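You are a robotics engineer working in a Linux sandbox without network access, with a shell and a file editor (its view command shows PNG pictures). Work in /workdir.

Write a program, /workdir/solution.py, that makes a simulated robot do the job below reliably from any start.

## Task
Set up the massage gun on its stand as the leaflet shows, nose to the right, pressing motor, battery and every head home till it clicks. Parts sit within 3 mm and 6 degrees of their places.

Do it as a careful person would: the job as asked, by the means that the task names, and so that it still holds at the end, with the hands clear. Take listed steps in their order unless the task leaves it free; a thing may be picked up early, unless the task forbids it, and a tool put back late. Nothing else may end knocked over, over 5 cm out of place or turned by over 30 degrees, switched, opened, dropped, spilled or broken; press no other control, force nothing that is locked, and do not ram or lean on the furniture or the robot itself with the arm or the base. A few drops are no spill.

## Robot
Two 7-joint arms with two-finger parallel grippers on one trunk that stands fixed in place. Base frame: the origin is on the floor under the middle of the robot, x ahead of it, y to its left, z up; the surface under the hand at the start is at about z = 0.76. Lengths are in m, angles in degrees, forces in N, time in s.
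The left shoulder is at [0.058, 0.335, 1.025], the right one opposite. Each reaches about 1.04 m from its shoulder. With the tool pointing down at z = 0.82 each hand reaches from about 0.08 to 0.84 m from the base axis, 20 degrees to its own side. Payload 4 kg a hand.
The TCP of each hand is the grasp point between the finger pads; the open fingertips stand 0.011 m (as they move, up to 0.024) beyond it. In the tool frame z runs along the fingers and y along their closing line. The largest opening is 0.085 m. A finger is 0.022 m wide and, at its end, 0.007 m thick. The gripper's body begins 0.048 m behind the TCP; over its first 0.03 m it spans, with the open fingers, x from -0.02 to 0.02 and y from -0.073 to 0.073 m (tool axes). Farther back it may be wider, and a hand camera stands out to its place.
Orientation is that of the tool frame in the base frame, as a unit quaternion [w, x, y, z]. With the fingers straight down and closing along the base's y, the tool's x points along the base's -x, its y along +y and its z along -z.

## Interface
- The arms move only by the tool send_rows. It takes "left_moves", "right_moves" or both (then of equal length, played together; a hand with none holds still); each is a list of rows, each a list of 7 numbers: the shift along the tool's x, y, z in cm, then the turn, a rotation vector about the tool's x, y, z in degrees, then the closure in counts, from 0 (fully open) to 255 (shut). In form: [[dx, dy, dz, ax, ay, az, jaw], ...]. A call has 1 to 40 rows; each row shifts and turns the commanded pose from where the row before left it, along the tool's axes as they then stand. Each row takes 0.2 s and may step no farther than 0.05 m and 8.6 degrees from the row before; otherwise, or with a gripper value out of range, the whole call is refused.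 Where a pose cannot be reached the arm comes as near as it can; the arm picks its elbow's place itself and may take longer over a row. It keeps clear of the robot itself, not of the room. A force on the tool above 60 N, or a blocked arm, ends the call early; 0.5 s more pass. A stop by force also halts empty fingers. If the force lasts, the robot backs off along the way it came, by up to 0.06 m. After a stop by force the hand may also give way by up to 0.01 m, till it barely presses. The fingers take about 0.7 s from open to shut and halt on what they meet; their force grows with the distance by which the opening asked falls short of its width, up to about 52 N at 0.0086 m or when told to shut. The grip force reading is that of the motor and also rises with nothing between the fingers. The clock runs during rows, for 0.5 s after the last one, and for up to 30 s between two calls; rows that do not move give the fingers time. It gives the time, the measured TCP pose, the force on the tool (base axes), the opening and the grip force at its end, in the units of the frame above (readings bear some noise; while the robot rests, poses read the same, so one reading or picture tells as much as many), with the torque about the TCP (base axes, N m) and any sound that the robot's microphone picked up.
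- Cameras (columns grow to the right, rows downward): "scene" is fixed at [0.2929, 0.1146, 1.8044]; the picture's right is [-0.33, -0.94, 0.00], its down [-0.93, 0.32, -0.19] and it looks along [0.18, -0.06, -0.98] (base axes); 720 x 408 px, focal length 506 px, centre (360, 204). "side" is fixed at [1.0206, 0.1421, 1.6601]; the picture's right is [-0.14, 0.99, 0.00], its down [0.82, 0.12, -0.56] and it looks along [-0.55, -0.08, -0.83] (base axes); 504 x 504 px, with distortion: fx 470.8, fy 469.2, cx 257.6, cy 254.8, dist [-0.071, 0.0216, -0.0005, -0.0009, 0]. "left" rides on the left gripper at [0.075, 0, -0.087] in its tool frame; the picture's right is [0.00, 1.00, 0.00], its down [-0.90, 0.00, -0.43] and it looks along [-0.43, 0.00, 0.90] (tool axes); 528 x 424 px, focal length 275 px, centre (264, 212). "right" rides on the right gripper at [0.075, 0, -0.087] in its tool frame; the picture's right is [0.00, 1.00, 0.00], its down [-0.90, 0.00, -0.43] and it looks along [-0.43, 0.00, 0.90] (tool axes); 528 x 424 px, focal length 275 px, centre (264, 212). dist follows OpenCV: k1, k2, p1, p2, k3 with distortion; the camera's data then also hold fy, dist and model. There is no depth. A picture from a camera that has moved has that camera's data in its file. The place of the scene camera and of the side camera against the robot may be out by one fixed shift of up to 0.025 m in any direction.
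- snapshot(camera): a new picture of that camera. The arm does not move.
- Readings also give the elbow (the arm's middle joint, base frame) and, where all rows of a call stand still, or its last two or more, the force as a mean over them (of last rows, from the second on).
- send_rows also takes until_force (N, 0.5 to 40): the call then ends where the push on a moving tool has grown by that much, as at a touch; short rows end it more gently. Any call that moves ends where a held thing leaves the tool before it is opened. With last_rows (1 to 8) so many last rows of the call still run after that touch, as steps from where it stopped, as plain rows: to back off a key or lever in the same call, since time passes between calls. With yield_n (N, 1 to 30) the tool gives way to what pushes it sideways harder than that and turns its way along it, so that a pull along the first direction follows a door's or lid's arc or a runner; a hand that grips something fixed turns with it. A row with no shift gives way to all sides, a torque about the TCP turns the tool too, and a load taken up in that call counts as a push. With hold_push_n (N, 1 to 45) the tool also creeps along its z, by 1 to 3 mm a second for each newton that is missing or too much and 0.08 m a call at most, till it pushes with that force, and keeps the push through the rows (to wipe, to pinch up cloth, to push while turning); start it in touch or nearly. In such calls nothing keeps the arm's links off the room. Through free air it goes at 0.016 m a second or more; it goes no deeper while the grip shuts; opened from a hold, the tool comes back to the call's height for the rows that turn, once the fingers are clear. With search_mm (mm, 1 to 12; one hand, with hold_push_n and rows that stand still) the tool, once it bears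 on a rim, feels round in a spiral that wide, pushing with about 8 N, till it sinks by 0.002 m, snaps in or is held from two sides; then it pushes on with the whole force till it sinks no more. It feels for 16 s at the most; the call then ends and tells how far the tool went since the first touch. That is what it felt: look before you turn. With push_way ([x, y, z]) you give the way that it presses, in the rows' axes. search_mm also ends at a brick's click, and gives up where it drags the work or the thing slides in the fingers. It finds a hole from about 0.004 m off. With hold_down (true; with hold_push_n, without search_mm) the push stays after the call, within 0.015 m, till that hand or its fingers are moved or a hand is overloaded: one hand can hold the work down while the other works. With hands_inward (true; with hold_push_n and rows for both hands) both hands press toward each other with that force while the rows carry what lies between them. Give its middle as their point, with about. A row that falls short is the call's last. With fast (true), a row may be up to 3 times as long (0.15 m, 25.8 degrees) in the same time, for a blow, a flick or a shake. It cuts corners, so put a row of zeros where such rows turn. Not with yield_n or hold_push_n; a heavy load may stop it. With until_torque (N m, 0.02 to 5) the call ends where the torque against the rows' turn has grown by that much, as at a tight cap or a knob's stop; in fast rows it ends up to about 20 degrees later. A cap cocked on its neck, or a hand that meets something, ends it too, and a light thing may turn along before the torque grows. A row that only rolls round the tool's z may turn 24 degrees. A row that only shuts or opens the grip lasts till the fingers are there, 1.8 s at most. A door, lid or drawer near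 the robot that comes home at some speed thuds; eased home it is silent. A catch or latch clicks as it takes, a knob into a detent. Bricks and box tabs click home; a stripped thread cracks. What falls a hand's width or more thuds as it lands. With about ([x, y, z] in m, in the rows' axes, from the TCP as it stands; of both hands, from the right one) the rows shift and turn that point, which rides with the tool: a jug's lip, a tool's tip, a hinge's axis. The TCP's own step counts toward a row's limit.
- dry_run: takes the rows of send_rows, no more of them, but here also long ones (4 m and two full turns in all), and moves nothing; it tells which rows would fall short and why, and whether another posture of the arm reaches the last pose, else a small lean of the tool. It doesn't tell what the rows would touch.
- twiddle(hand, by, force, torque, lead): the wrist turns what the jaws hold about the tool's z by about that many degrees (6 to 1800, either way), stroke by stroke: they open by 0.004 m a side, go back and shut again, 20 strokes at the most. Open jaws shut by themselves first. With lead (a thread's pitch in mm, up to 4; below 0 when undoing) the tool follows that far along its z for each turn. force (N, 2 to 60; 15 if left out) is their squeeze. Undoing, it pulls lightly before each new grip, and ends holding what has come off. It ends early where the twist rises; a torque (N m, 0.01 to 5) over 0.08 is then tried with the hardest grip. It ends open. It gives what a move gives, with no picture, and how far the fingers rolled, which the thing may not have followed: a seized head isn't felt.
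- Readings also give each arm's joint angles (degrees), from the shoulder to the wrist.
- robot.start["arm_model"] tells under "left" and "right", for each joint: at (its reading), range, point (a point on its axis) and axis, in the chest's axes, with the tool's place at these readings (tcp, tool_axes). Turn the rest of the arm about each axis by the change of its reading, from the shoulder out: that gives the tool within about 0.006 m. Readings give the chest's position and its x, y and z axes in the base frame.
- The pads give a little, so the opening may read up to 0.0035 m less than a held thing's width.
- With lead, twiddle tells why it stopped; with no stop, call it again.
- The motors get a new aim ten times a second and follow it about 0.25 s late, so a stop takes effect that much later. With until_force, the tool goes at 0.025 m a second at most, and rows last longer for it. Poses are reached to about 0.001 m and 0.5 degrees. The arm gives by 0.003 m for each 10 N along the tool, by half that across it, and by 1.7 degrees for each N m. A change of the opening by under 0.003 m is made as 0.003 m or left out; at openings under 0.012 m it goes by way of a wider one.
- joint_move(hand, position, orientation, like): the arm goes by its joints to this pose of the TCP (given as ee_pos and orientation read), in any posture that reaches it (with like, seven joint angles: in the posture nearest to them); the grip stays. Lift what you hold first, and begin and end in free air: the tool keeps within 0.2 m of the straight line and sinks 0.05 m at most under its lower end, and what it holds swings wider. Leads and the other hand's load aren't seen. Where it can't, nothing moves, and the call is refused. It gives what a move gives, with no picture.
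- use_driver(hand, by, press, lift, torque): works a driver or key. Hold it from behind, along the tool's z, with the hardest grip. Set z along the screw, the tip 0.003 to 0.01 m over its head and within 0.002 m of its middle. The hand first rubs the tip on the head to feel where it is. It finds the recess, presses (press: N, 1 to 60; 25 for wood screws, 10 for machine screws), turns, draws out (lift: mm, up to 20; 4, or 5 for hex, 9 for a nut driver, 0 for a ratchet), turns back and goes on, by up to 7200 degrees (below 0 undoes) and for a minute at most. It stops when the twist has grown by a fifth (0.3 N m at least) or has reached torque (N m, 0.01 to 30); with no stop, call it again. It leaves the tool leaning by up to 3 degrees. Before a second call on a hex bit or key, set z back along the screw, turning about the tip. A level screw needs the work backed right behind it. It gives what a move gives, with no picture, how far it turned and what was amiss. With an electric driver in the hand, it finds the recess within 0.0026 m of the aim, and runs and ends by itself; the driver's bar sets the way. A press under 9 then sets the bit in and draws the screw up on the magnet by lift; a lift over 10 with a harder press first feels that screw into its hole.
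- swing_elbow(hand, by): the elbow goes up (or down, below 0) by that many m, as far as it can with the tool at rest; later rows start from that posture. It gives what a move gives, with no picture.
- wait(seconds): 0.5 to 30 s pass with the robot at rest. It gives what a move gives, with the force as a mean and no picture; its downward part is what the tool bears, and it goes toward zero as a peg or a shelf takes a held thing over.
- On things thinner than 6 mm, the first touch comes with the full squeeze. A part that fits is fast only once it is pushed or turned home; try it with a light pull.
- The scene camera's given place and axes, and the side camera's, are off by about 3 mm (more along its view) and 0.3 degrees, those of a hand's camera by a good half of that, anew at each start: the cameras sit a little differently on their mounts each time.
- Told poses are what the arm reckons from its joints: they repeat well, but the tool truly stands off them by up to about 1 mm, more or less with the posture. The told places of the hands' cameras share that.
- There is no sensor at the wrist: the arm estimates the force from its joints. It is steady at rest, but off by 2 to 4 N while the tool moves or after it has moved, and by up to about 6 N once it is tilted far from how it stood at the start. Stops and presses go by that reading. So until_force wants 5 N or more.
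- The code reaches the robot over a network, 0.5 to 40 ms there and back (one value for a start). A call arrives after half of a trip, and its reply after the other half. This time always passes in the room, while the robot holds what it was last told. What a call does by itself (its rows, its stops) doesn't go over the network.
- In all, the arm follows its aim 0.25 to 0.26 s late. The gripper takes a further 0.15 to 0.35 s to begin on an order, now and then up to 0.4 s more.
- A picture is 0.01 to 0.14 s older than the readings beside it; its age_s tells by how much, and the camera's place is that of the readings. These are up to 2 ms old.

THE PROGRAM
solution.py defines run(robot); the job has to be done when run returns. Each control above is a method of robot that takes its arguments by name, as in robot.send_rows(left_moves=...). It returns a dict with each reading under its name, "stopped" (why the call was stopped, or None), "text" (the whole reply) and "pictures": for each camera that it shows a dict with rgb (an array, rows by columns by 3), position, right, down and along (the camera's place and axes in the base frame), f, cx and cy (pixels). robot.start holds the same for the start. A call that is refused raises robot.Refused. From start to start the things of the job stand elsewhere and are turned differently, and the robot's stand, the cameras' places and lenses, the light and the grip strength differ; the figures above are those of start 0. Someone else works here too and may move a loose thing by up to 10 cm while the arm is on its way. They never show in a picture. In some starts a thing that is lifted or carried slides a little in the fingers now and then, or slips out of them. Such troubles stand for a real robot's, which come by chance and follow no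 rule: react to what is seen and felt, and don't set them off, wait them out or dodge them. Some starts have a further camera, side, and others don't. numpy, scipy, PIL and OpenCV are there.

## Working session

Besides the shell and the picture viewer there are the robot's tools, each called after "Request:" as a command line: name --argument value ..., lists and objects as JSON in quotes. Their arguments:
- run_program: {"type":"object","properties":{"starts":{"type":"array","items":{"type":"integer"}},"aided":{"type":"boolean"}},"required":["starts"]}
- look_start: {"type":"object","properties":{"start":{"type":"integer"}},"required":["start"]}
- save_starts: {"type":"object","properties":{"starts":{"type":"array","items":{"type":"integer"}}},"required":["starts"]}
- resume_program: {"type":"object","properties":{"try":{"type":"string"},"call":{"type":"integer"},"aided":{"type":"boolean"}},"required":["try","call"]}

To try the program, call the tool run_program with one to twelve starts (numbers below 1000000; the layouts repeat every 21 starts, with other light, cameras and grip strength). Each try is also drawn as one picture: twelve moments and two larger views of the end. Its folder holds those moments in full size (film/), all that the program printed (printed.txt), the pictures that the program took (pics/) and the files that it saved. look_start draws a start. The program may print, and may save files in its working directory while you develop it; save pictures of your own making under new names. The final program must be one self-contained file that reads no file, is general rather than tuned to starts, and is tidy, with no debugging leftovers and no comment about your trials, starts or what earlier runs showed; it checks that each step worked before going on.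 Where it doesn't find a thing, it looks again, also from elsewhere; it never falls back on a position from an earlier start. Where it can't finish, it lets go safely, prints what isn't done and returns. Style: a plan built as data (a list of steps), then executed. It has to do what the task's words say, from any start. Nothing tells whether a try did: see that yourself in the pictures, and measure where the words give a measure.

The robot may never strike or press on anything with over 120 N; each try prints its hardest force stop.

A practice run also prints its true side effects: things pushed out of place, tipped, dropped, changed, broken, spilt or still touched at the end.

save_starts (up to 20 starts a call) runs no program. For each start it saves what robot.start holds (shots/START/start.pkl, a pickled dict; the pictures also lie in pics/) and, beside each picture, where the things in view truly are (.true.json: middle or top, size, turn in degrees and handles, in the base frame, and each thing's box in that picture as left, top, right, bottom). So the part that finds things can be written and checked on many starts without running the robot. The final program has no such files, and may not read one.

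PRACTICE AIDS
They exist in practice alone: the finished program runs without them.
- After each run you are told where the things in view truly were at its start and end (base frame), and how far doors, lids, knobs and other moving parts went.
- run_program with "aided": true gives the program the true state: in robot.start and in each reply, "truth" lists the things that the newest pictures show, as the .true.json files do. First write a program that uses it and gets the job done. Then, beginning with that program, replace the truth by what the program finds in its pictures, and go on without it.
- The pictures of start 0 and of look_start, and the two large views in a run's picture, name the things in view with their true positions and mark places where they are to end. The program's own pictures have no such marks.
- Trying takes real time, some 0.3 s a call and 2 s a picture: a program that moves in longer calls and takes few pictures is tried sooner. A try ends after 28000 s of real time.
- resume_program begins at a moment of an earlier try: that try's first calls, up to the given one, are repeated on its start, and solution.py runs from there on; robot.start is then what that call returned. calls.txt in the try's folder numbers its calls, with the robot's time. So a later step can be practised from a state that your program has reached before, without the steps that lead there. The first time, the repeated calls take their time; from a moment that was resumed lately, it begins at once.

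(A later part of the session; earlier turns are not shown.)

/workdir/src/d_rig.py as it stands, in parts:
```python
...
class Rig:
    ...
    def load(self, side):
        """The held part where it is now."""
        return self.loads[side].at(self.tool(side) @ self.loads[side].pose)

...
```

```bash
cd /workdir && for s in 8 10 5 13; do echo "== $s"; grep -n -m1 -B4 "was refused" runs/013_start$s/notes.txt | cut -c1-150; done; tail -n 3 runs/013_start8/calls.txt | cut -c1-300; python3 - <<'E'
import pickle,numpy as np
np.set_printoptions(precision=2,suppress=True,linewidth=200)
for s in (8,10,5,13,3,11):
    n=pickle.load(open(f'/workdir/runs/013_start{s}/log.pkl','rb'))['worlds'][-1]['now']
    print(s,[ (np.array(n[h+'_joint angles']),np.array(n[h+'_ee_pos'])) for h in('left','right')])
E
```

```text
== 8
10-[19 36s] locate ball q0.54 err[-1.5 -0.6 -0.1] t0/0
11-[43 105s] locate battery q0.45 err[-0.7 1.9 -0.6] t90/90
12-[43 105s] next_move battery DETOUR r5.3 p90 z56 w38+7
13-[53 128s] grasp battery w37.2/38 err[-2.3 1.8 -0.5] t90/90
14:[57 134s] !! joint_move was refused: it found no way there; nothing moved
== 10
15-[152 364s] locate battery q0.52 err[-0.1 0.7 0.9] t90/90
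16-[152 364s] locate flat q0.46 err[-0.1 -0.2 0.7] t74/75
17-[152 364s] next_move battery DETOUR r3.7 p90 z44 w38+20
18-[161 387s] grasp battery w37.6/38 err[0.2 1.1 0.2] t90/90
19:[166 398s] !! joint_move was refused: it found no way there; nothing moved
== 5
26-[103 210s] locate handle q0.50 err[0.4 -0.2 -0.6] t0/0
27-[103 210s] locate fork q0.60 err[0.6 0.3 -0.5] t100/101
28-[103 210s] next_move handle direct l0.2 p15 z82 w42+20
29-[113 227s] grasp handle w42.0/42 err[0.4 0.5 -0.7] t0/0
30:[123 240s] !! joint_move was refused: it found no way there; nothing moved
== 13
113-[550 991s] locate thumb q0.72 err[0.5 -0.7 -0.5] t0/0
114-[550 991s] locate cushion q0.77 err[-0.1 0.6 -2.1] t0/0
115-[550 991s] next_move wedge direct r2.1 p45 z30 w24+20
116-[561 1012s] grasp wedge w23.5/24 err[-0.9 1.2 -0.2] t0/0
117:[564 1016s] !! joint_move was refused: it found no way there; nothing moved
126 232.9 s wait
127 234.3 s wait
128 235.8 s wait
8 [(array([  8.4,  13.3,  44.3,  84.6,  -9.3,  85.8, -39.2]), array([0.42, 0.5 , 1.1 ])), (array([ 19. ,  49.3,  39.2,  54.9, -34. ,  46.4, -80.6]), array([ 0.86, -0.31,  1.02]))]
10 [(array([ 10.9,  13.7,  47.6,  84.7, -10. ,  85.9, -98.6]), array([0.42, 0.5 , 1.1 ])), (array([  1. ,  65. ,  -7.1,  19.5, -48.1,  48.9,  -9. ]), array([ 0.96, -0.1 ,  1.12]))]
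5 [(array([-24.3,  11.8,   1.4,  83.3,  -0.2,  85.1, -79.4]), array([0.42, 0.5 , 1.1 ])), (array([  48.9,   56.7,   -9.7,   41.1, -130.3,  -60.3,  111.6]), array([0.69, 0.19, 1.  ]))]
13 [(array([ 8. , 13.1, 43.4, 84.7, -8.9, 85.6, 50.3]), array([0.42, 0.5 , 1.1 ])), (array([66.9, 52.6, 15.7, 72.4, 42.5, 39.4, 90.7]), array([0.58, 0.18, 0.89]))]
3 [(array([-25.6,  11.5,   0. ,  83.5,  -0.1,  84.9,  70.9]), array([0.42, 0.5 , 1.1 ])), (array([ 41.3,  49.1,  -0.2,  47. ,  21.1,  61.7, -45.3]), array([0.69, 0.09, 1.  ]))]
11 [(array([-23.5,  11.6,   2.4,  83.4,  -0.5,  85. , -19.1]), array([0.42, 0.5 , 1.1 ])), (array([ 49.5,  58.4,  -1.8,  48.1,  29.2,  57.2, -63. ]), array([0.64, 0.18, 0.89]))]
```

```bash
cd /workdir; wc -l src/*.py dev/*.py; cat mk.sh; ls runs | tail -20
```

```text
   200 src/a_geometry.py
   307 src/b_models.py
   416 src/c_vision.py
   252 src/d_rig.py
   234 src/e_grasp.py
   190 src/f_eyes.py
   365 src/g_job.py
    38 dev/col.py
    46 dev/collect.py
    15 dev/collect2.py
    17 dev/e1.py
    49 dev/e2.py
    40 dev/e3.py
    38 dev/e4.py
    60 dev/e5.py
    25 dev/fake.py
    26 dev/kin.py
    53 dev/lib0.py
    64 dev/off.py
    58 dev/shape.py
    19 dev/t1.py
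    25 dev/t10.py
    21 dev/t11.py
    16 dev/t12.py
    17 dev/t13.py
    13 dev/t14.py
    14 dev/t15.py
    16 dev/t16.py
     5 dev/t2.py
    24 dev/t3.py
    18 dev/t4.py
    11 dev/t5.py
    14 dev/t6.py
    15 dev/t7.py
    16 dev/t8.py
    10 dev/t9.py
    56 dev/trace.py
    44 dev/wrap.py
  2847 total
#!/bin/bash
# mk.sh [extra dev files...] : builds solution.py
cd /workdir
python3 - "$@" <<'P'
import sys,glob
parts=[open(f).read().rstrip('\n') for f in sorted(glob.glob('src/[a-z]_*.py'))]
s='\n\n\n'.join(parts)+'\n'
for f in sys.argv[1:]: s+=open(f).read()
open('solution.py','w').write(s)
compile(s,'solution.py','exec')
P
wc -l solution.py
010_start10
010_start2
010_start3
010_start4
010_start5
010_start6
010_start7
010_start8
010_start9
011_start15
011_start7
012_start11
013_start0
013_start1
013_start10
013_start11
013_start13
013_start3
013_start5
013_start8
```

```bash
cd /workdir; cat src/d_rig.py
```

```text
# ---------------------------------------------------------------- moving

ARM_RADIUS = 0.06
FIXTURES = [
    Body("table", [block((330, 1500), (-1500, 1500), (-100, 0))], shift([0, 0, TABLE_Z])),
    Body("trunk", [block((-200, 190), (-480, 480), (500, 770)), block((-120, 30), (-70, 70), (700, 1900))],
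         np.eye(4)),
]


def other(side):
    return SIDES[1 - SIDES.index(side)]


def between(start, end, shares):
    """Poses on the straight way from one pose to another."""
    step = twist_of(inverse(start) @ end)
    return np.array([start @ twist(step * share) for share in shares])


class Rig:
    """The robot, what it holds and what it knows to stand around it."""

    def __init__(self, robot):
        self.robot, self.now = robot, robot.start
        chest = np.array(self.now["chest position"])
        self.arms = {side: Arm(self.now["arm_model"][side], chest) for side in SIDES}
        self.lenses = {side: Lens() for side in SIDES}
        self.aims = {side: self.tool(side) for side in SIDES}
        self.jaws = {side: 0 for side in SIDES}
        self.loads = {}
        self.world = {}
        self.clicks = 0
        self.random = np.random.default_rng(0)

    def tool(self, side):
        w, x, y, z = self.now[side + "_orientation"]
        return pose_of(Rotation.from_quat([x, y, z, w]).as_matrix(), self.now[side + "_ee_pos"])

    def posture(self, side):
        return np.radians(self.now[side + "_joint angles"])

    def width(self, side):
        return float(np.clip(self.now[side + "_width"], 0, WIDEST))

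    def force(self, side):
        return np.array(self.now[side + "_contact_force"])

    def hand(self, side, tool=None):
        solids = hand_model(round(self.width(side) / MM))[0]
        return Body("hand", solids, self.tool(side) if tool is None else tool)

    def load(self, side):
        """The held part where it is now."""
        return self.loads[side].at(self.tool(side) @ self.loads[side].pose)

    def limb(self, side, posture=None):
        """An arm with its hand and its load, as bodies; or the bare arm in another posture."""
        if posture is not None:
            return [self.hand(side, self.arms[side].forward(posture[None])[0][0])] + self.arms[side].links(posture)
        held = [self.load(side)] if side in self.loads else []
        return [self.hand(side)] + self.arms[side].links(self.posture(side)) + held

    def in_sight(self, side):
        """What a hand's camera may see of the robot: its own fingers and palm, and the other arm."""
        hand = self.hand(side)
        held = [self.load(side)] if side in self.loads else []
        return [Body("hand", hand.solids[:7], hand.pose), *held, *self.limb(other(side))]

    def things(self, without=()):
        return FIXTURES + [body for name, body in self.world.items() if name not in without]

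    def call(self, control, **arguments):
        try:
            self.now = getattr(self.robot, control)(**arguments)
        except self.robot.Refused as refusal:
            raise Trouble(f"{control} was refused: {refusal}") from refusal
        self.clicks += any(sound in self.now["text"].partition("heard")[2] for sound in ("snap", "click"))
        return self.now

    def settle(self, seconds=0.5):
        return self.call("wait", seconds=seconds)

    def picture(self, side):
        self.settle()
        return View(self.robot.snapshot(camera=side)["pictures"][side], self.lenses[side], self.in_sight(side))

    def grip(self, side, width):
        """Drives the fingers to an opening; 0 is the hardest grip."""
        self.jaws[side] = int(np.clip(round((WIDEST - width) / WIDTH_PER_COUNT), 0, 255))
        self.call("send_rows", **{side + "_moves": [[0.0] * 6 + [self.jaws[side]]]})
        return self.width(side)

    def rows(self, side, poses):
        steps = [twist_of(inverse(a) @ b) for a, b in zip([self.aims[side], *poses], poses)]
        return [[*map(float, s[:3] * 100), *map(float, np.degrees(s[3:])), self.jaws[side]] for s in steps]

    def follow(self, paths, **options):
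        """Leads one hand or both through poses; tells whether they got to the end."""
        moves = {side + "_moves": self.rows(side, poses) for side, poses in paths.items()}
        reply = self.call("send_rows", **moves, **options)
        arrived = not reply["stopped"] and "out of reach" not in reply["text"]
        for side, poses in paths.items():
            self.aims[side] = poses[-1] if arrived else self.tool(side)
        return arrived

    def slide(self, side, goal, stride=0.015, **options):
        """Moves a hand along a straight line; tells whether it got to the end."""
        step = twist_of(inverse(self.aims[side]) @ goal)
        count = int(min(40, 1 + max(np.linalg.norm(step[:3]) / stride, np.linalg.norm(step[3:]) / 0.08)))
        return self.follow({side: between(self.aims[side], goal, np.arange(1, count + 1) / count)}, **options)

    def nudge(self, side, offset, stride=0.015, **options):
        return self.slide(side, shift(offset) @ self.aims[side], stride, **options)

    def feel(self, side, way, force):
        """Lets the held part, which bears on a rim, feel round for its hole."""
        self.call("send_rows", **{side + "_moves": [[0.0] * 6 + [self.jaws[side]]]}, hold_push_n=force, search_mm=4,
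                  push_way=(way @ self.aims[side][:3, :3]).tolist())
        self.aims[side] = self.tool(side)

    def room(self, side, postures, bodies, reach=0.02):
        """The room around an arm, its hand and its load in each of a stack of postures."""
        arm = self.arms[side]
        tools = arm.forward(postures)[0]
        room = np.minimum(hand_clearance(bodies, tools, self.width(side), reach),
                          clearance(bodies, arm.bones(postures), reach + ARM_RADIUS) - ARM_RADIUS)
        if side in self.loads:
            load = self.loads[side]
            room = np.minimum(room, clearance(bodies, moved(tools @ load.pose, load.corners[::3]), reach))
        return room

    def leg_is_clear(self, side, start, end, margin):
        count = int(np.abs(end - start).max() / 0.03) + 3
        postures = np.linspace(start, end, count)
        for sample in (postures[count // 2::5], postures):
            if self.room(side, sample, self.things()).min() < margin:
                return False
            if self.room(side, sample, self.limb(other(side)), 0.04).min() < 2 * margin:
                return False
        return True

    def route(self, side, goal):
        """Postures by which an arm gets to a posture without touching anything, or None."""
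        arm, start = self.arms[side], self.posture(side)
        ends = np.array([start, goal])
        margin = min(0.015, 0.8 * self.room(side, ends, self.things()).min(),
                     0.4 * self.room(side, ends, self.limb(other(side)), 0.04).min())

        def raised(posture, offset):
            tool = arm.forward(posture[None])[0][0]
            return arm.solve(shift(offset) @ tool, posture)

        def detours():
            yield []
            for height in (0.03, 0.06, 0.1, 0.16, 0.24):
                ups = [raised(posture, height * Z - height / 4 * X) for posture in (start, (start + goal) / 2, goal)]
                yield from ([ups[1]], [ups[0]], [ups[2]], [ups[0], ups[2]], ups)
            for _ in range(25):
                ups = [raised(posture, self.random.uniform(0.02, 0.15) * Z) for posture in ends]
                middle = (start + goal) / 2 + self.random.normal(0, 0.35, 7)
                yield [ups[0], np.clip(middle, arm.limits[:, 0] + 0.1, arm.limits[:, 1] - 0.1), ups[1]]

        for vias in detours():
            stops = [start, *vias, goal]
            if all(stop is not None for stop in stops) and all(
                    self.leg_is_clear(side, a, b, margin) for a, b in zip(stops, stops[1:])):
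                return stops
        return None

    def swing(self, side, start, end):
        """One leg of a route, in halves where the tool would sag or stray much."""
        tools = self.arms[side].forward(np.linspace(start, end, 9))[0]
        way = tools[:, :3, 3]
        stray = np.linalg.norm(way - np.linspace(way[0], way[-1], 9), axis=1).max()
        if stray > 0.12 or way[:, 2].min() < way[[0, -1], 2].min() - 0.025:
            self.swing(side, start, (start + end) / 2)
            self.swing(side, (start + end) / 2, end)
            return
        x, y, z, w = Rotation.from_matrix(tools[-1, :3, :3]).as_quat().tolist()
        reply = self.call("joint_move", hand=side, position=way[-1].tolist(), orientation=[w, x, y, z],
                          like=np.degrees(end).tolist())
        arrived = np.linalg.norm(self.tool(side)[:3, 3] - way[-1]) < 0.005 and not reply["stopped"]
        self.aims[side] = tools[-1] if arrived else self.tool(side)
        if not arrived:
            raise Trouble(f"the {side} arm was stopped on its way: {reply['stopped']}")

    def effort(self, side, postures, start=None):
        """How far it is from a posture to others."""
        change = np.abs(postures - (self.posture(side) if start is None else start))
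        return 0.25 * change.max(-1) + 0.05 * change.sum(-1)

    def reaches(self, side, tool, then=()):
        """Postures for a tool pose, easiest first, from which further poses can be reached too."""
        arm = self.arms[side]
        postures, strain = (v[0] for v in arm.postures(tool[None]))
        costs = strain + self.effort(side, postures)
        for i in np.argsort(costs)[:6]:
            posture = arm.solve(tool, postures[i]) if np.isfinite(costs[i]) else None
            if posture is not None and all(arm.solve(later, posture) is not None for later in then):
                yield posture

    def fits_beside(self, side, posture):
        return self.room(side, posture[None], self.limb(other(side)), 0.04)[0] > 0.025

    def travel(self, side, tool, then=(), clear_way=True):
        """Takes a hand to a pose through free air; the other one makes way if it has to."""
        for posture in itertools.islice(self.reaches(side, tool, then), 3):
            fits = self.fits_beside(side, posture) and self.room(side, posture[None], self.things())[0] > 0
            stops = self.route(side, posture) if fits else None
            if stops is not None:
                for start, end in zip(stops, stops[1:]):
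                    self.swing(side, start, end)
                return True
        return clear_way and self.park(other(side)) and self.travel(side, tool, then, False)

    def park(self, side):
        """Takes a hand up and out to its own side."""
        outward = Y if side == "left" else -Y
        tools = np.array([frame(direction(0, -pitch), direction(heading, 0), 0.42 * X + 0.5 * outward + 1.1 * Z)
                          for heading in range(15, 360, 30) for pitch in (90, 60)])
        postures, strain = self.arms[side].postures(tools)
        order = np.argsort((strain + self.effort(side, postures)).min(1))
        return any(self.travel(side, tools[i], clear_way=False) for i in order[:4])

    def free_places(self, side, postures, keep_clear, clear_way):
        """The numbers of the postures in which an arm has room all round."""
        checks = [(self.things(), 0.018), (keep_clear, 0.035), ([] if clear_way else self.limb(other(side)), 0.035)]
        for first in range(0, len(postures), 30):
            numbers = np.arange(first, min(first + 30, len(postures)))
            for bodies, margin in checks:
                if len(numbers):
                    numbers = numbers[self.room(side, postures[numbers], bodies, margin + MM) > margin]
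            yield from numbers

    def look(self, sides, target, eyes, costs, keep_clear=(), clear_way=True):
        """A picture of a point from the handiest of some places."""
        cameras = [frame(target - eye, np.cross(target - eye, Z + 1e-3 * X), eye) @ turn(Z, roll) @ turn(X, -10)
                   for eye in eyes for roll in range(0, 360, 30)]
        tools = np.array(cameras) @ inverse(CAMERA_MOUNT)
        options = []
        for side in sides:
            postures, strain = self.arms[side].postures(tools)
            totals = np.repeat(costs, 12)[:, None] + 0.5 * strain + self.effort(side, postures)
            best = np.arange(len(tools)), totals.argmin(1)
            order = [i for i in np.argsort(totals[best])[:900] if np.isfinite(totals[best][i])]
            free = self.free_places(side, postures[best][order], keep_clear, clear_way)
            options += [(totals[best][order[i]], side, order[i]) for i in itertools.islice(free, 6)]
        for number, (_, side, i) in enumerate(sorted(options)):
            if self.travel(side, tools[i], clear_way=clear_way and number < 2):
                return self.picture(side)
        raise Trouble("there is no place to look from")
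```

```bash
cd /workdir; cat src/g_job.py
```

```text
# ----------------------------------------------------------------- the job

ATTEMPTS = 9
TOUCH_FORCE, PRESS_FORCES = 9, (20, 30, 40)
ARM_GIVE = 0.0012
PIN, PIN_DEPTH = fingertip(0) - 0.006, 6
PIN_LEANS = ((50, 18), (75, 20), (60, 9), (0, 10), (0, 0))
STAND_PLACE = (0, -24, BOARD_HEIGHT)


def deviation(pose, goal, part):
    """How far a part at a pose is from a goal, in m and in degrees."""
    error = inverse(nearest_alike(goal, part.at(pose))) @ pose
    return np.linalg.norm(moved(error, part.middle) - part.middle), np.degrees(np.linalg.norm(twist_of(error)[3:]))


class Job:
    """The steps of the plan, and the handling that they share."""

    def __init__(self, robot):
        self.rig = Rig(robot)
        self.eyes, self.world = Eyes(self.rig), self.rig.world
        self.failed_grips = []
        self.doubted = {}
        self.outdated = False

    # Taking and leaving things.

    def grasp(self, move, views):
        """Comes up to a part, makes sure that it is still there and closes on it."""
        rig, side, part = self.rig, move.side, self.world[move.name]
        tool = part.pose @ move.grip
        rig.grip(side, move.opening)
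        if not rig.travel(side, backed_off(tool, Z, move.run_up), [tool, shift(move.lift) @ tool],
                          clear_way=other(side) not in rig.loads):
            self.failed_grips.append(tool)
            raise Trouble(f"there is no way to the {part.name}")
        view = rig.picture(side)
        found = fit([settled(part)], [*views, view], self.eyes.others(part.name), FINE[2:])[0].body
        evidence = find_edges(found, view, self.eyes.others(part.name), 2 * MM).evidence
        if len(evidence) > 10 and evidence.mean() < 0 and not (
                part.name in self.doubted and apart(self.doubted[part.name], part) < 0.005):
            self.doubted[part.name] = part
            rig.nudge(side, 0.04 * Z, until_force=TOUCH_FORCE)
            raise Trouble(f"the {part.name} isn't where it was")
        self.eyes.update(found)
        tool = view.as_told(found.pose) @ move.grip
        rig.slide(side, backed_off(tool, Z, move.run_up))
        rig.slide(side, tool, 0.005, until_force=TOUCH_FORCE)
        there = np.linalg.norm(rig.tool(side)[:3, 3] - tool[:3, 3]) < 0.004
        if not there or abs(rig.grip(side, 0) - move.width) > 0.006:
            self.failed_grips.append(tool)
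            self.let_go(side, Z, move.opening)
            raise Trouble(f"the fingers missed the {part.name}")

    def take(self, move, views):
        rig, side = self.rig, move.side
        self.grasp(move, views)
        if not rig.nudge(side, move.lift, 0.005, until_force=25) and self.holds(side):
            self.failed_grips.append(rig.tool(side))
            rig.slide(side, self.world[move.name].pose @ move.grip, 0.005, until_force=TOUCH_FORCE)
            self.let_go(side, Z, move.opening)
            raise Trouble(f"the {move.name} doesn't come free")
        rig.loads[side] = self.world.pop(move.name).at(inverse(move.grip))
        self.expect_load(side)

    def holds(self, side):
        self.rig.settle()
        return self.rig.width(side) > 0.008

    def expect_load(self, side):
        if not self.holds(side):
            raise Trouble(f"the {self.rig.loads[side].name} has slipped out of the fingers")

    def let_go(self, side, up, opening):
        """Opens the fingers and draws them back."""
        rig = self.rig
        rig.slide(side, rig.tool(side))
        rig.grip(side, opening)
        rig.slide(side, backed_off(rig.aims[side], up), 0.005, until_force=15)

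    def release(self, side, up, extra):
        part = self.rig.load(side)
        self.let_go(side, up, self.rig.width(side) + extra)
        del self.rig.loads[side]
        self.world[part.name] = part

    def carry(self, side, goal, up):
        """Takes the held part to just short of a goal; gives the tool's pose at the goal, or None."""
        tool = Planner(self.rig, self.rig.load(side)).setting(side, goal, up)
        if tool is None or not self.rig.travel(side, shift(BACK_OFF * up) @ tool, [tool]):
            return None
        self.expect_load(side)
        return tool

    def lay_down(self, side, first_choice=()):
        """Leaves the held part in the open."""
        for rest in itertools.chain(first_choice, Planner(self.rig, self.rig.load(side)).rests()):
            tool = self.carry(side, rest, Z)
            if tool is not None:
                self.rig.slide(side, shift(0.012 * Z) @ tool, 0.005, until_force=TOUCH_FORCE)
                if not self.rig.now["stopped"]:
                    self.rig.slide(side, shift(-0.02 * Z) @ tool, 0.0015, until_force=6)
                self.expect_load(side)
                self.release(side, Z, 0.02)
                return
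        raise Trouble(f"there is nowhere to leave the {self.rig.loads[side].name}")

    # Putting a part in its place.

    def watch(self, side, place):
        """Pictures of a held part over its socket, by its own hand and, if it finds a place, by the other."""
        rig, part = self.rig, self.rig.load(side)
        own = rig.picture(side)
        mouth = place @ shift(SOCKETS[part.name][1] * MM * Z)
        rim = [0.015 * direction(azimuth, 0) + 0.002 * Z for azimuth in range(0, 360, 60)]
        points = np.vstack([moved(mouth, rim), moved(part.pose, rim), moved(part.pose, np.add(rim, 0.02 * Z))])
        lowered = rig.hand(side, shift(-BACK_OFF * place[:3, 2]) @ rig.tool(side))
        try:
            return [own, self.eyes.close_view(points, [other(side)], 0.2, self.eyes.others() + rig.limb(side)[:3] + [lowered],
                                              [own], lowest=15, keep_clear=[lowered, LITTER], clear_way=False)]
        except Trouble:
            return [own]

    def line_up(self, side, views):
        """Measures the held part and its socket; gives the tool's pose with the part home."""
        rig, part = self.rig, self.rig.load(side)
        held, quality = self.eyes.measure(side, views)
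        if quality < 0:
            self.outdated = True
            raise Trouble(f"the {SOCKETS[part.name][0]} isn't where it was")
        seen = part.at(views[0].as_told(held.pose))
        rig.loads[side] = part.at(inverse(rig.tool(side)) @ seen.pose)
        distance, angle = deviation(seen.pose, part.pose, part)
        if distance > 0.005 or angle > 8:
            raise Trouble(f"the {part.name} has slid in the fingers")
        return nearest_alike(views[0].as_told(place_of(part.name, self.world)), seen) @ inverse(rig.loads[side].pose)

    def steady(self, side, hands=()):
        """Takes hold of the seated motor and points its nose the right way; gives the turn that it made."""
        rig, motor = self.rig, self.world["motor"]
        move = Planner(rig, motor, besides=hands).best(motor.pose, Z, [side])
        if move is None:
            raise Trouble("there is no room to hold the motor")
        self.grasp(move._replace(lift=0 * Z), [])
        found = self.world["motor"].pose
        goal = frame(found[:3, 2], self.world["stand"].pose[:3, 0], found[:3, 3])
        rig.slide(side, goal @ inverse(found) @ rig.aims[side], until_force=15)
        self.eyes.update(motor.at(goal))
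        return goal @ inverse(motor.pose)

    def enter(self, side, home, up, depth):
        """Lowers the held part into its socket, feeling for it if it meets the rim; tells whether it is in."""
        rig = self.rig
        rig.slide(side, shift(-TOUCH_FORCE * ARM_GIVE * up) @ home, 0.002, until_force=TOUCH_FORCE)
        if self.short_of(side, home, up) > depth - 0.004:
            rig.feel(side, -up, 15)
        return self.short_of(side, home, up) < depth - 0.004

    def short_of(self, side, home, up):
        return (self.rig.tool(side)[:3, 3] - home[:3, 3]) @ up

    def press(self, side, home, up, clicks):
        """Pushes the held part ever harder till it clicks or, if it has no click, bottoms; tells whether it did."""
        rig, name = self.rig, self.rig.loads[side].name
        line = inverse(frame(up, X + Y, rig.tool(side)[:3, 3]))

        def is_home():
            return abs(self.short_of(side, home, up)) < 0.003 if name == "handle" else rig.clicks > clicks

        for force in PRESS_FORCES[:1] if name == "handle" else PRESS_FORCES:
            if is_home() or np.linalg.norm(moved(line, rig.tool(side)[:3, 3])[:2]) > 0.005:
                break
            reach = max(0, self.short_of(side, home, up)) + force * ARM_GIVE + 0.004
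            rig.nudge(side, -reach * up, 0.002, until_force=force)
        return is_home()

    def insert(self, side):
        """Puts the held part in its place and lets go of it."""
        rig, name = self.rig, self.rig.loads[side].name
        place, depth = place_of(name, self.world), SOCKETS[name][1] * MM
        up = place[:3, 2]
        if self.carry(side, place, up) is None:
            self.lay_down(side)
            raise Trouble(f"the {name} can't be put in as it is held")
        views = self.watch(side, place)
        cameras = [side, other(side)][:len(views)]
        home = self.line_up(side, views)
        if name == "ball":
            home = self.steady(other(side), [rig.hand(side, home), rig.hand(side)]) @ home
        clicks = rig.clicks
        try:
            rig.slide(side, shift((depth + 0.009) * up) @ home, 0.005, until_force=TOUCH_FORCE)
            home = self.line_up(side, [rig.picture(camera) for camera in cameras])
            up = place_of(name, self.world)[:3, 2]
            rig.slide(side, shift((depth + 0.005) * up) @ home)
            if not self.enter(side, home, up, depth):
                raise Trouble(f"the {name} doesn't find its way in")
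            is_home = self.press(side, home, up, clicks)
            self.release(side, up, RELEASE)
        finally:
            if side in rig.loads:
                rig.slide(side, shift(BACK_OFF * up) @ home, 0.005, until_force=20)
            if name == "ball":
                self.let_go(other(side), Z, WIDEST)
        if not is_home:
            raise Trouble(f"the {name} hasn't gone home")
        self.eyes.seated.append(name)
        self.eyes.update(self.world[name].at(nearest_alike(place_of(name, self.world), self.world[name])))

    def advance(self, name):
        """One move towards getting a part home."""
        for side, load in list(self.rig.loads.items()):
            if load.name == name:
                return self.insert(side)
            self.lay_down(side)
        views = self.eyes.inspect(name)
        sides = SIDES if name != "ball" else ["right" if self.world["motor"].pose[1, 0] < 0 else "left"]
        move, direct = next_move(self.rig, name, sides, self.eyes.loose(), self.failed_grips)
        if move is None:
            raise Trouble(f"no grasp gets at the {name}")
        self.take(move, views if move.name == name else self.eyes.inspect(move.name))
        return self.insert(move.side) if direct else self.lay_down(move.side, [move.goal])

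    def recover(self):
        for side in list(self.rig.loads):
            if not self.holds(side):
                self.eyes.forget(self.rig.load(side))
                del self.rig.loads[side]
                self.rig.grip(side, WIDEST / 2)
        if self.outdated:
            self.outdated = False
            self.eyes.survey()

    # Turning the stand, with the shut fingers of both hands as pins in its two wells.

    def sweep(self, goal):
        """Poses by which the stand turns to a goal with most room around it."""
        stand, board = self.world["stand"], self.world["board"]
        bodies = self.rig.things(("stand", "board"))[1:] + [Body("holders", board.solids[1:], board.pose)]
        edge = stand.solids[0].skin(0.012)
        shares = np.linspace(0, 1, 61)
        turned = between(pose_of(stand.pose[:3, :3], 0), pose_of(goal[:3, :3], 0), shares)
        best, most = None, 0.003
        for u, v in itertools.product((0, -12, 12), (0, -12, 12, -24, -36, -48)):
            bulge = np.sqrt(np.abs(np.sin(np.pi * shares)))[:, None] * (board.pose[:3, :3] @ [u * MM, v * MM, 0])
            poses = turned.copy()
            poses[:, :3, 3] = np.linspace(stand.pose[:3, 3], goal[:3, 3], len(shares)) + bulge
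            room = clearance(bodies, moved(poses[4:], edge)).min() - 0.05 * np.hypot(u, v) * MM
            if room > most and moved(inverse(board.pose), poses[:, :3, 3])[:, 1].min() > -0.07:
                best, most = poses, room
        if best is None:
            raise Trouble("there is no room to turn the stand")
        return best

    def pin_paths(self, side, track):
        """Ways to lead shut fingers along a track: the tool's poses, and the arm's postures at some of them."""
        rig, sign = self.rig, 1 if side == "left" else -1
        for (inward, lean), outward in itertools.product(PIN_LEANS, (90, 60, 120, 30, 150, 0, 180)):
            attitude = frame(direction(-inward * sign, lean - 90), direction(outward * sign, 0), 0) @ shift(-PIN * Z)
            path = np.array([shift(point) @ attitude for point in track])
            if hand_clearance(rig.things(["stand"]), path, 0).min() > 0.008:
                for posture in itertools.islice(rig.reaches(side, shift(BACK_OFF * Z) @ path[0], path[::7]), 1):
                    yield path, [rig.arms[side].solve(tool, posture) for tool in path[::7]]

    def poise(self, wells):
        """Takes the hands to above the wells; gives paths for them along as much of the wells' way as has room."""
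        rig = self.rig
        for side in SIDES:
            rig.park(side)
            rig.grip(side, 0)
        for share in (1, 0.6, 0.3):
            tracks = wells[np.linspace(0, share * (len(wells) - 1), 36).round().astype(int)].swapaxes(0, 1)
            for (left, lefts), (right, rights) in itertools.product(*map(self.pin_paths, SIDES, tracks)):
                paths = dict(zip(SIDES, (left, right)))
                if all(rig.room("right", b[None], rig.limb("left", a), 0.04)[0] > 0.03 for a, b in zip(lefts, rights)):
                    if not all(rig.travel(side, shift(BACK_OFF * Z) @ path[0], path[::7], clear_way=False)
                               for side, path in paths.items()):
                        break
                    return paths
        raise Trouble("there is no way to the stand's wells")

    def swivel(self, goal):
        """Turns the stand towards a goal, as far as that goes without crossing the hands; gives about its pose."""
        rig, poses = self.rig, self.sweep(goal)
        wells = moved(poses, [(x * MM, y * MM, (STAND_HEIGHT - PIN_DEPTH) * MM) for x, y, _ in WELLS.values()])
        wells = wells[:, np.argsort(-wells[len(poses) // 4, :, 1])]
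        crossed = (wells[:, 0, 1] - wells[:, 1, 1] < -0.02) & (np.arange(len(poses)) > len(poses) // 4)
        paths = self.poise(wells[:crossed.argmax()] if crossed.any() else wells)
        try:
            for side, path in paths.items():
                rig.slide(side, path[0], 0.005, until_force=12)
                if self.short_of(side, path[0], Z) > 0.005:
                    raise Trouble("the fingers missed the stand's wells")
            rig.follow(paths)
        finally:
            for side in SIDES:
                rig.slide(side, rig.tool(side))
                rig.nudge(side, BACK_OFF * Z, 0.005)
                rig.grip(side, WIDEST / 2)
        tips = [moved(rig.tool(side), PIN * Z) - BACK_OFF * Z for side in SIDES]
        return poses[np.linalg.norm(wells - tips, axis=-1).sum(-1).argmin()]

    # The steps.

    def survey(self, _):
        self.eyes.survey()

    def face(self, _):
        """Turns the stand round if it stands so that the gun's nose wouldn't point to the right."""
        if angle_between(self.world["stand"].pose[:3, 0], -Y) < 20:
            return
        goal = self.world["board"].pose @ shift(np.array(STAND_PLACE) * MM)
        for _ in range(5):
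            try:
                self.eyes.follow_stand(self.swivel(goal))
            except Trouble:
                self.eyes.survey()
            if angle_between(self.world["stand"].pose[:3, 0], -Y) < 10:
                return
        raise Trouble("it still stands askew")

    def install(self, name):
        host = SOCKETS[name][0]
        if host != "stand" and host not in self.eyes.seated:
            raise Trouble(f"the {host} isn't in its place")
        self.failed_grips.clear()
        trouble = "it took too many moves"
        for _ in range(ATTEMPTS):
            if name in self.eyes.seated:
                return
            try:
                self.advance(name)
            except Trouble as latest:
                trouble = str(latest)
                self.recover()
        if name not in self.eyes.seated:
            raise Trouble(trouble)

    def withdraw(self, _):
        for side in list(self.rig.loads):
            self.lay_down(side)
        for side in SIDES:
            self.rig.park(side)


PLAN = [
    ("survey", "table"),
    ("face", "stand"),
    ("install", "battery"),
    ("install", "handle"),
    ("install", "motor"),
    ("install", "ball"),
    *(("install", head) for head in ("fork", "wedge", "thumb", "cushion", "bullet", "flat")),
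    ("withdraw", "hands"),
]


def run(robot):
    job = Job(robot)
    for action, thing in PLAN:
        try:
            getattr(job, action)(thing)
        except Trouble as trouble:
            print(f"Not done: {action} the {thing} ({trouble}).")
```

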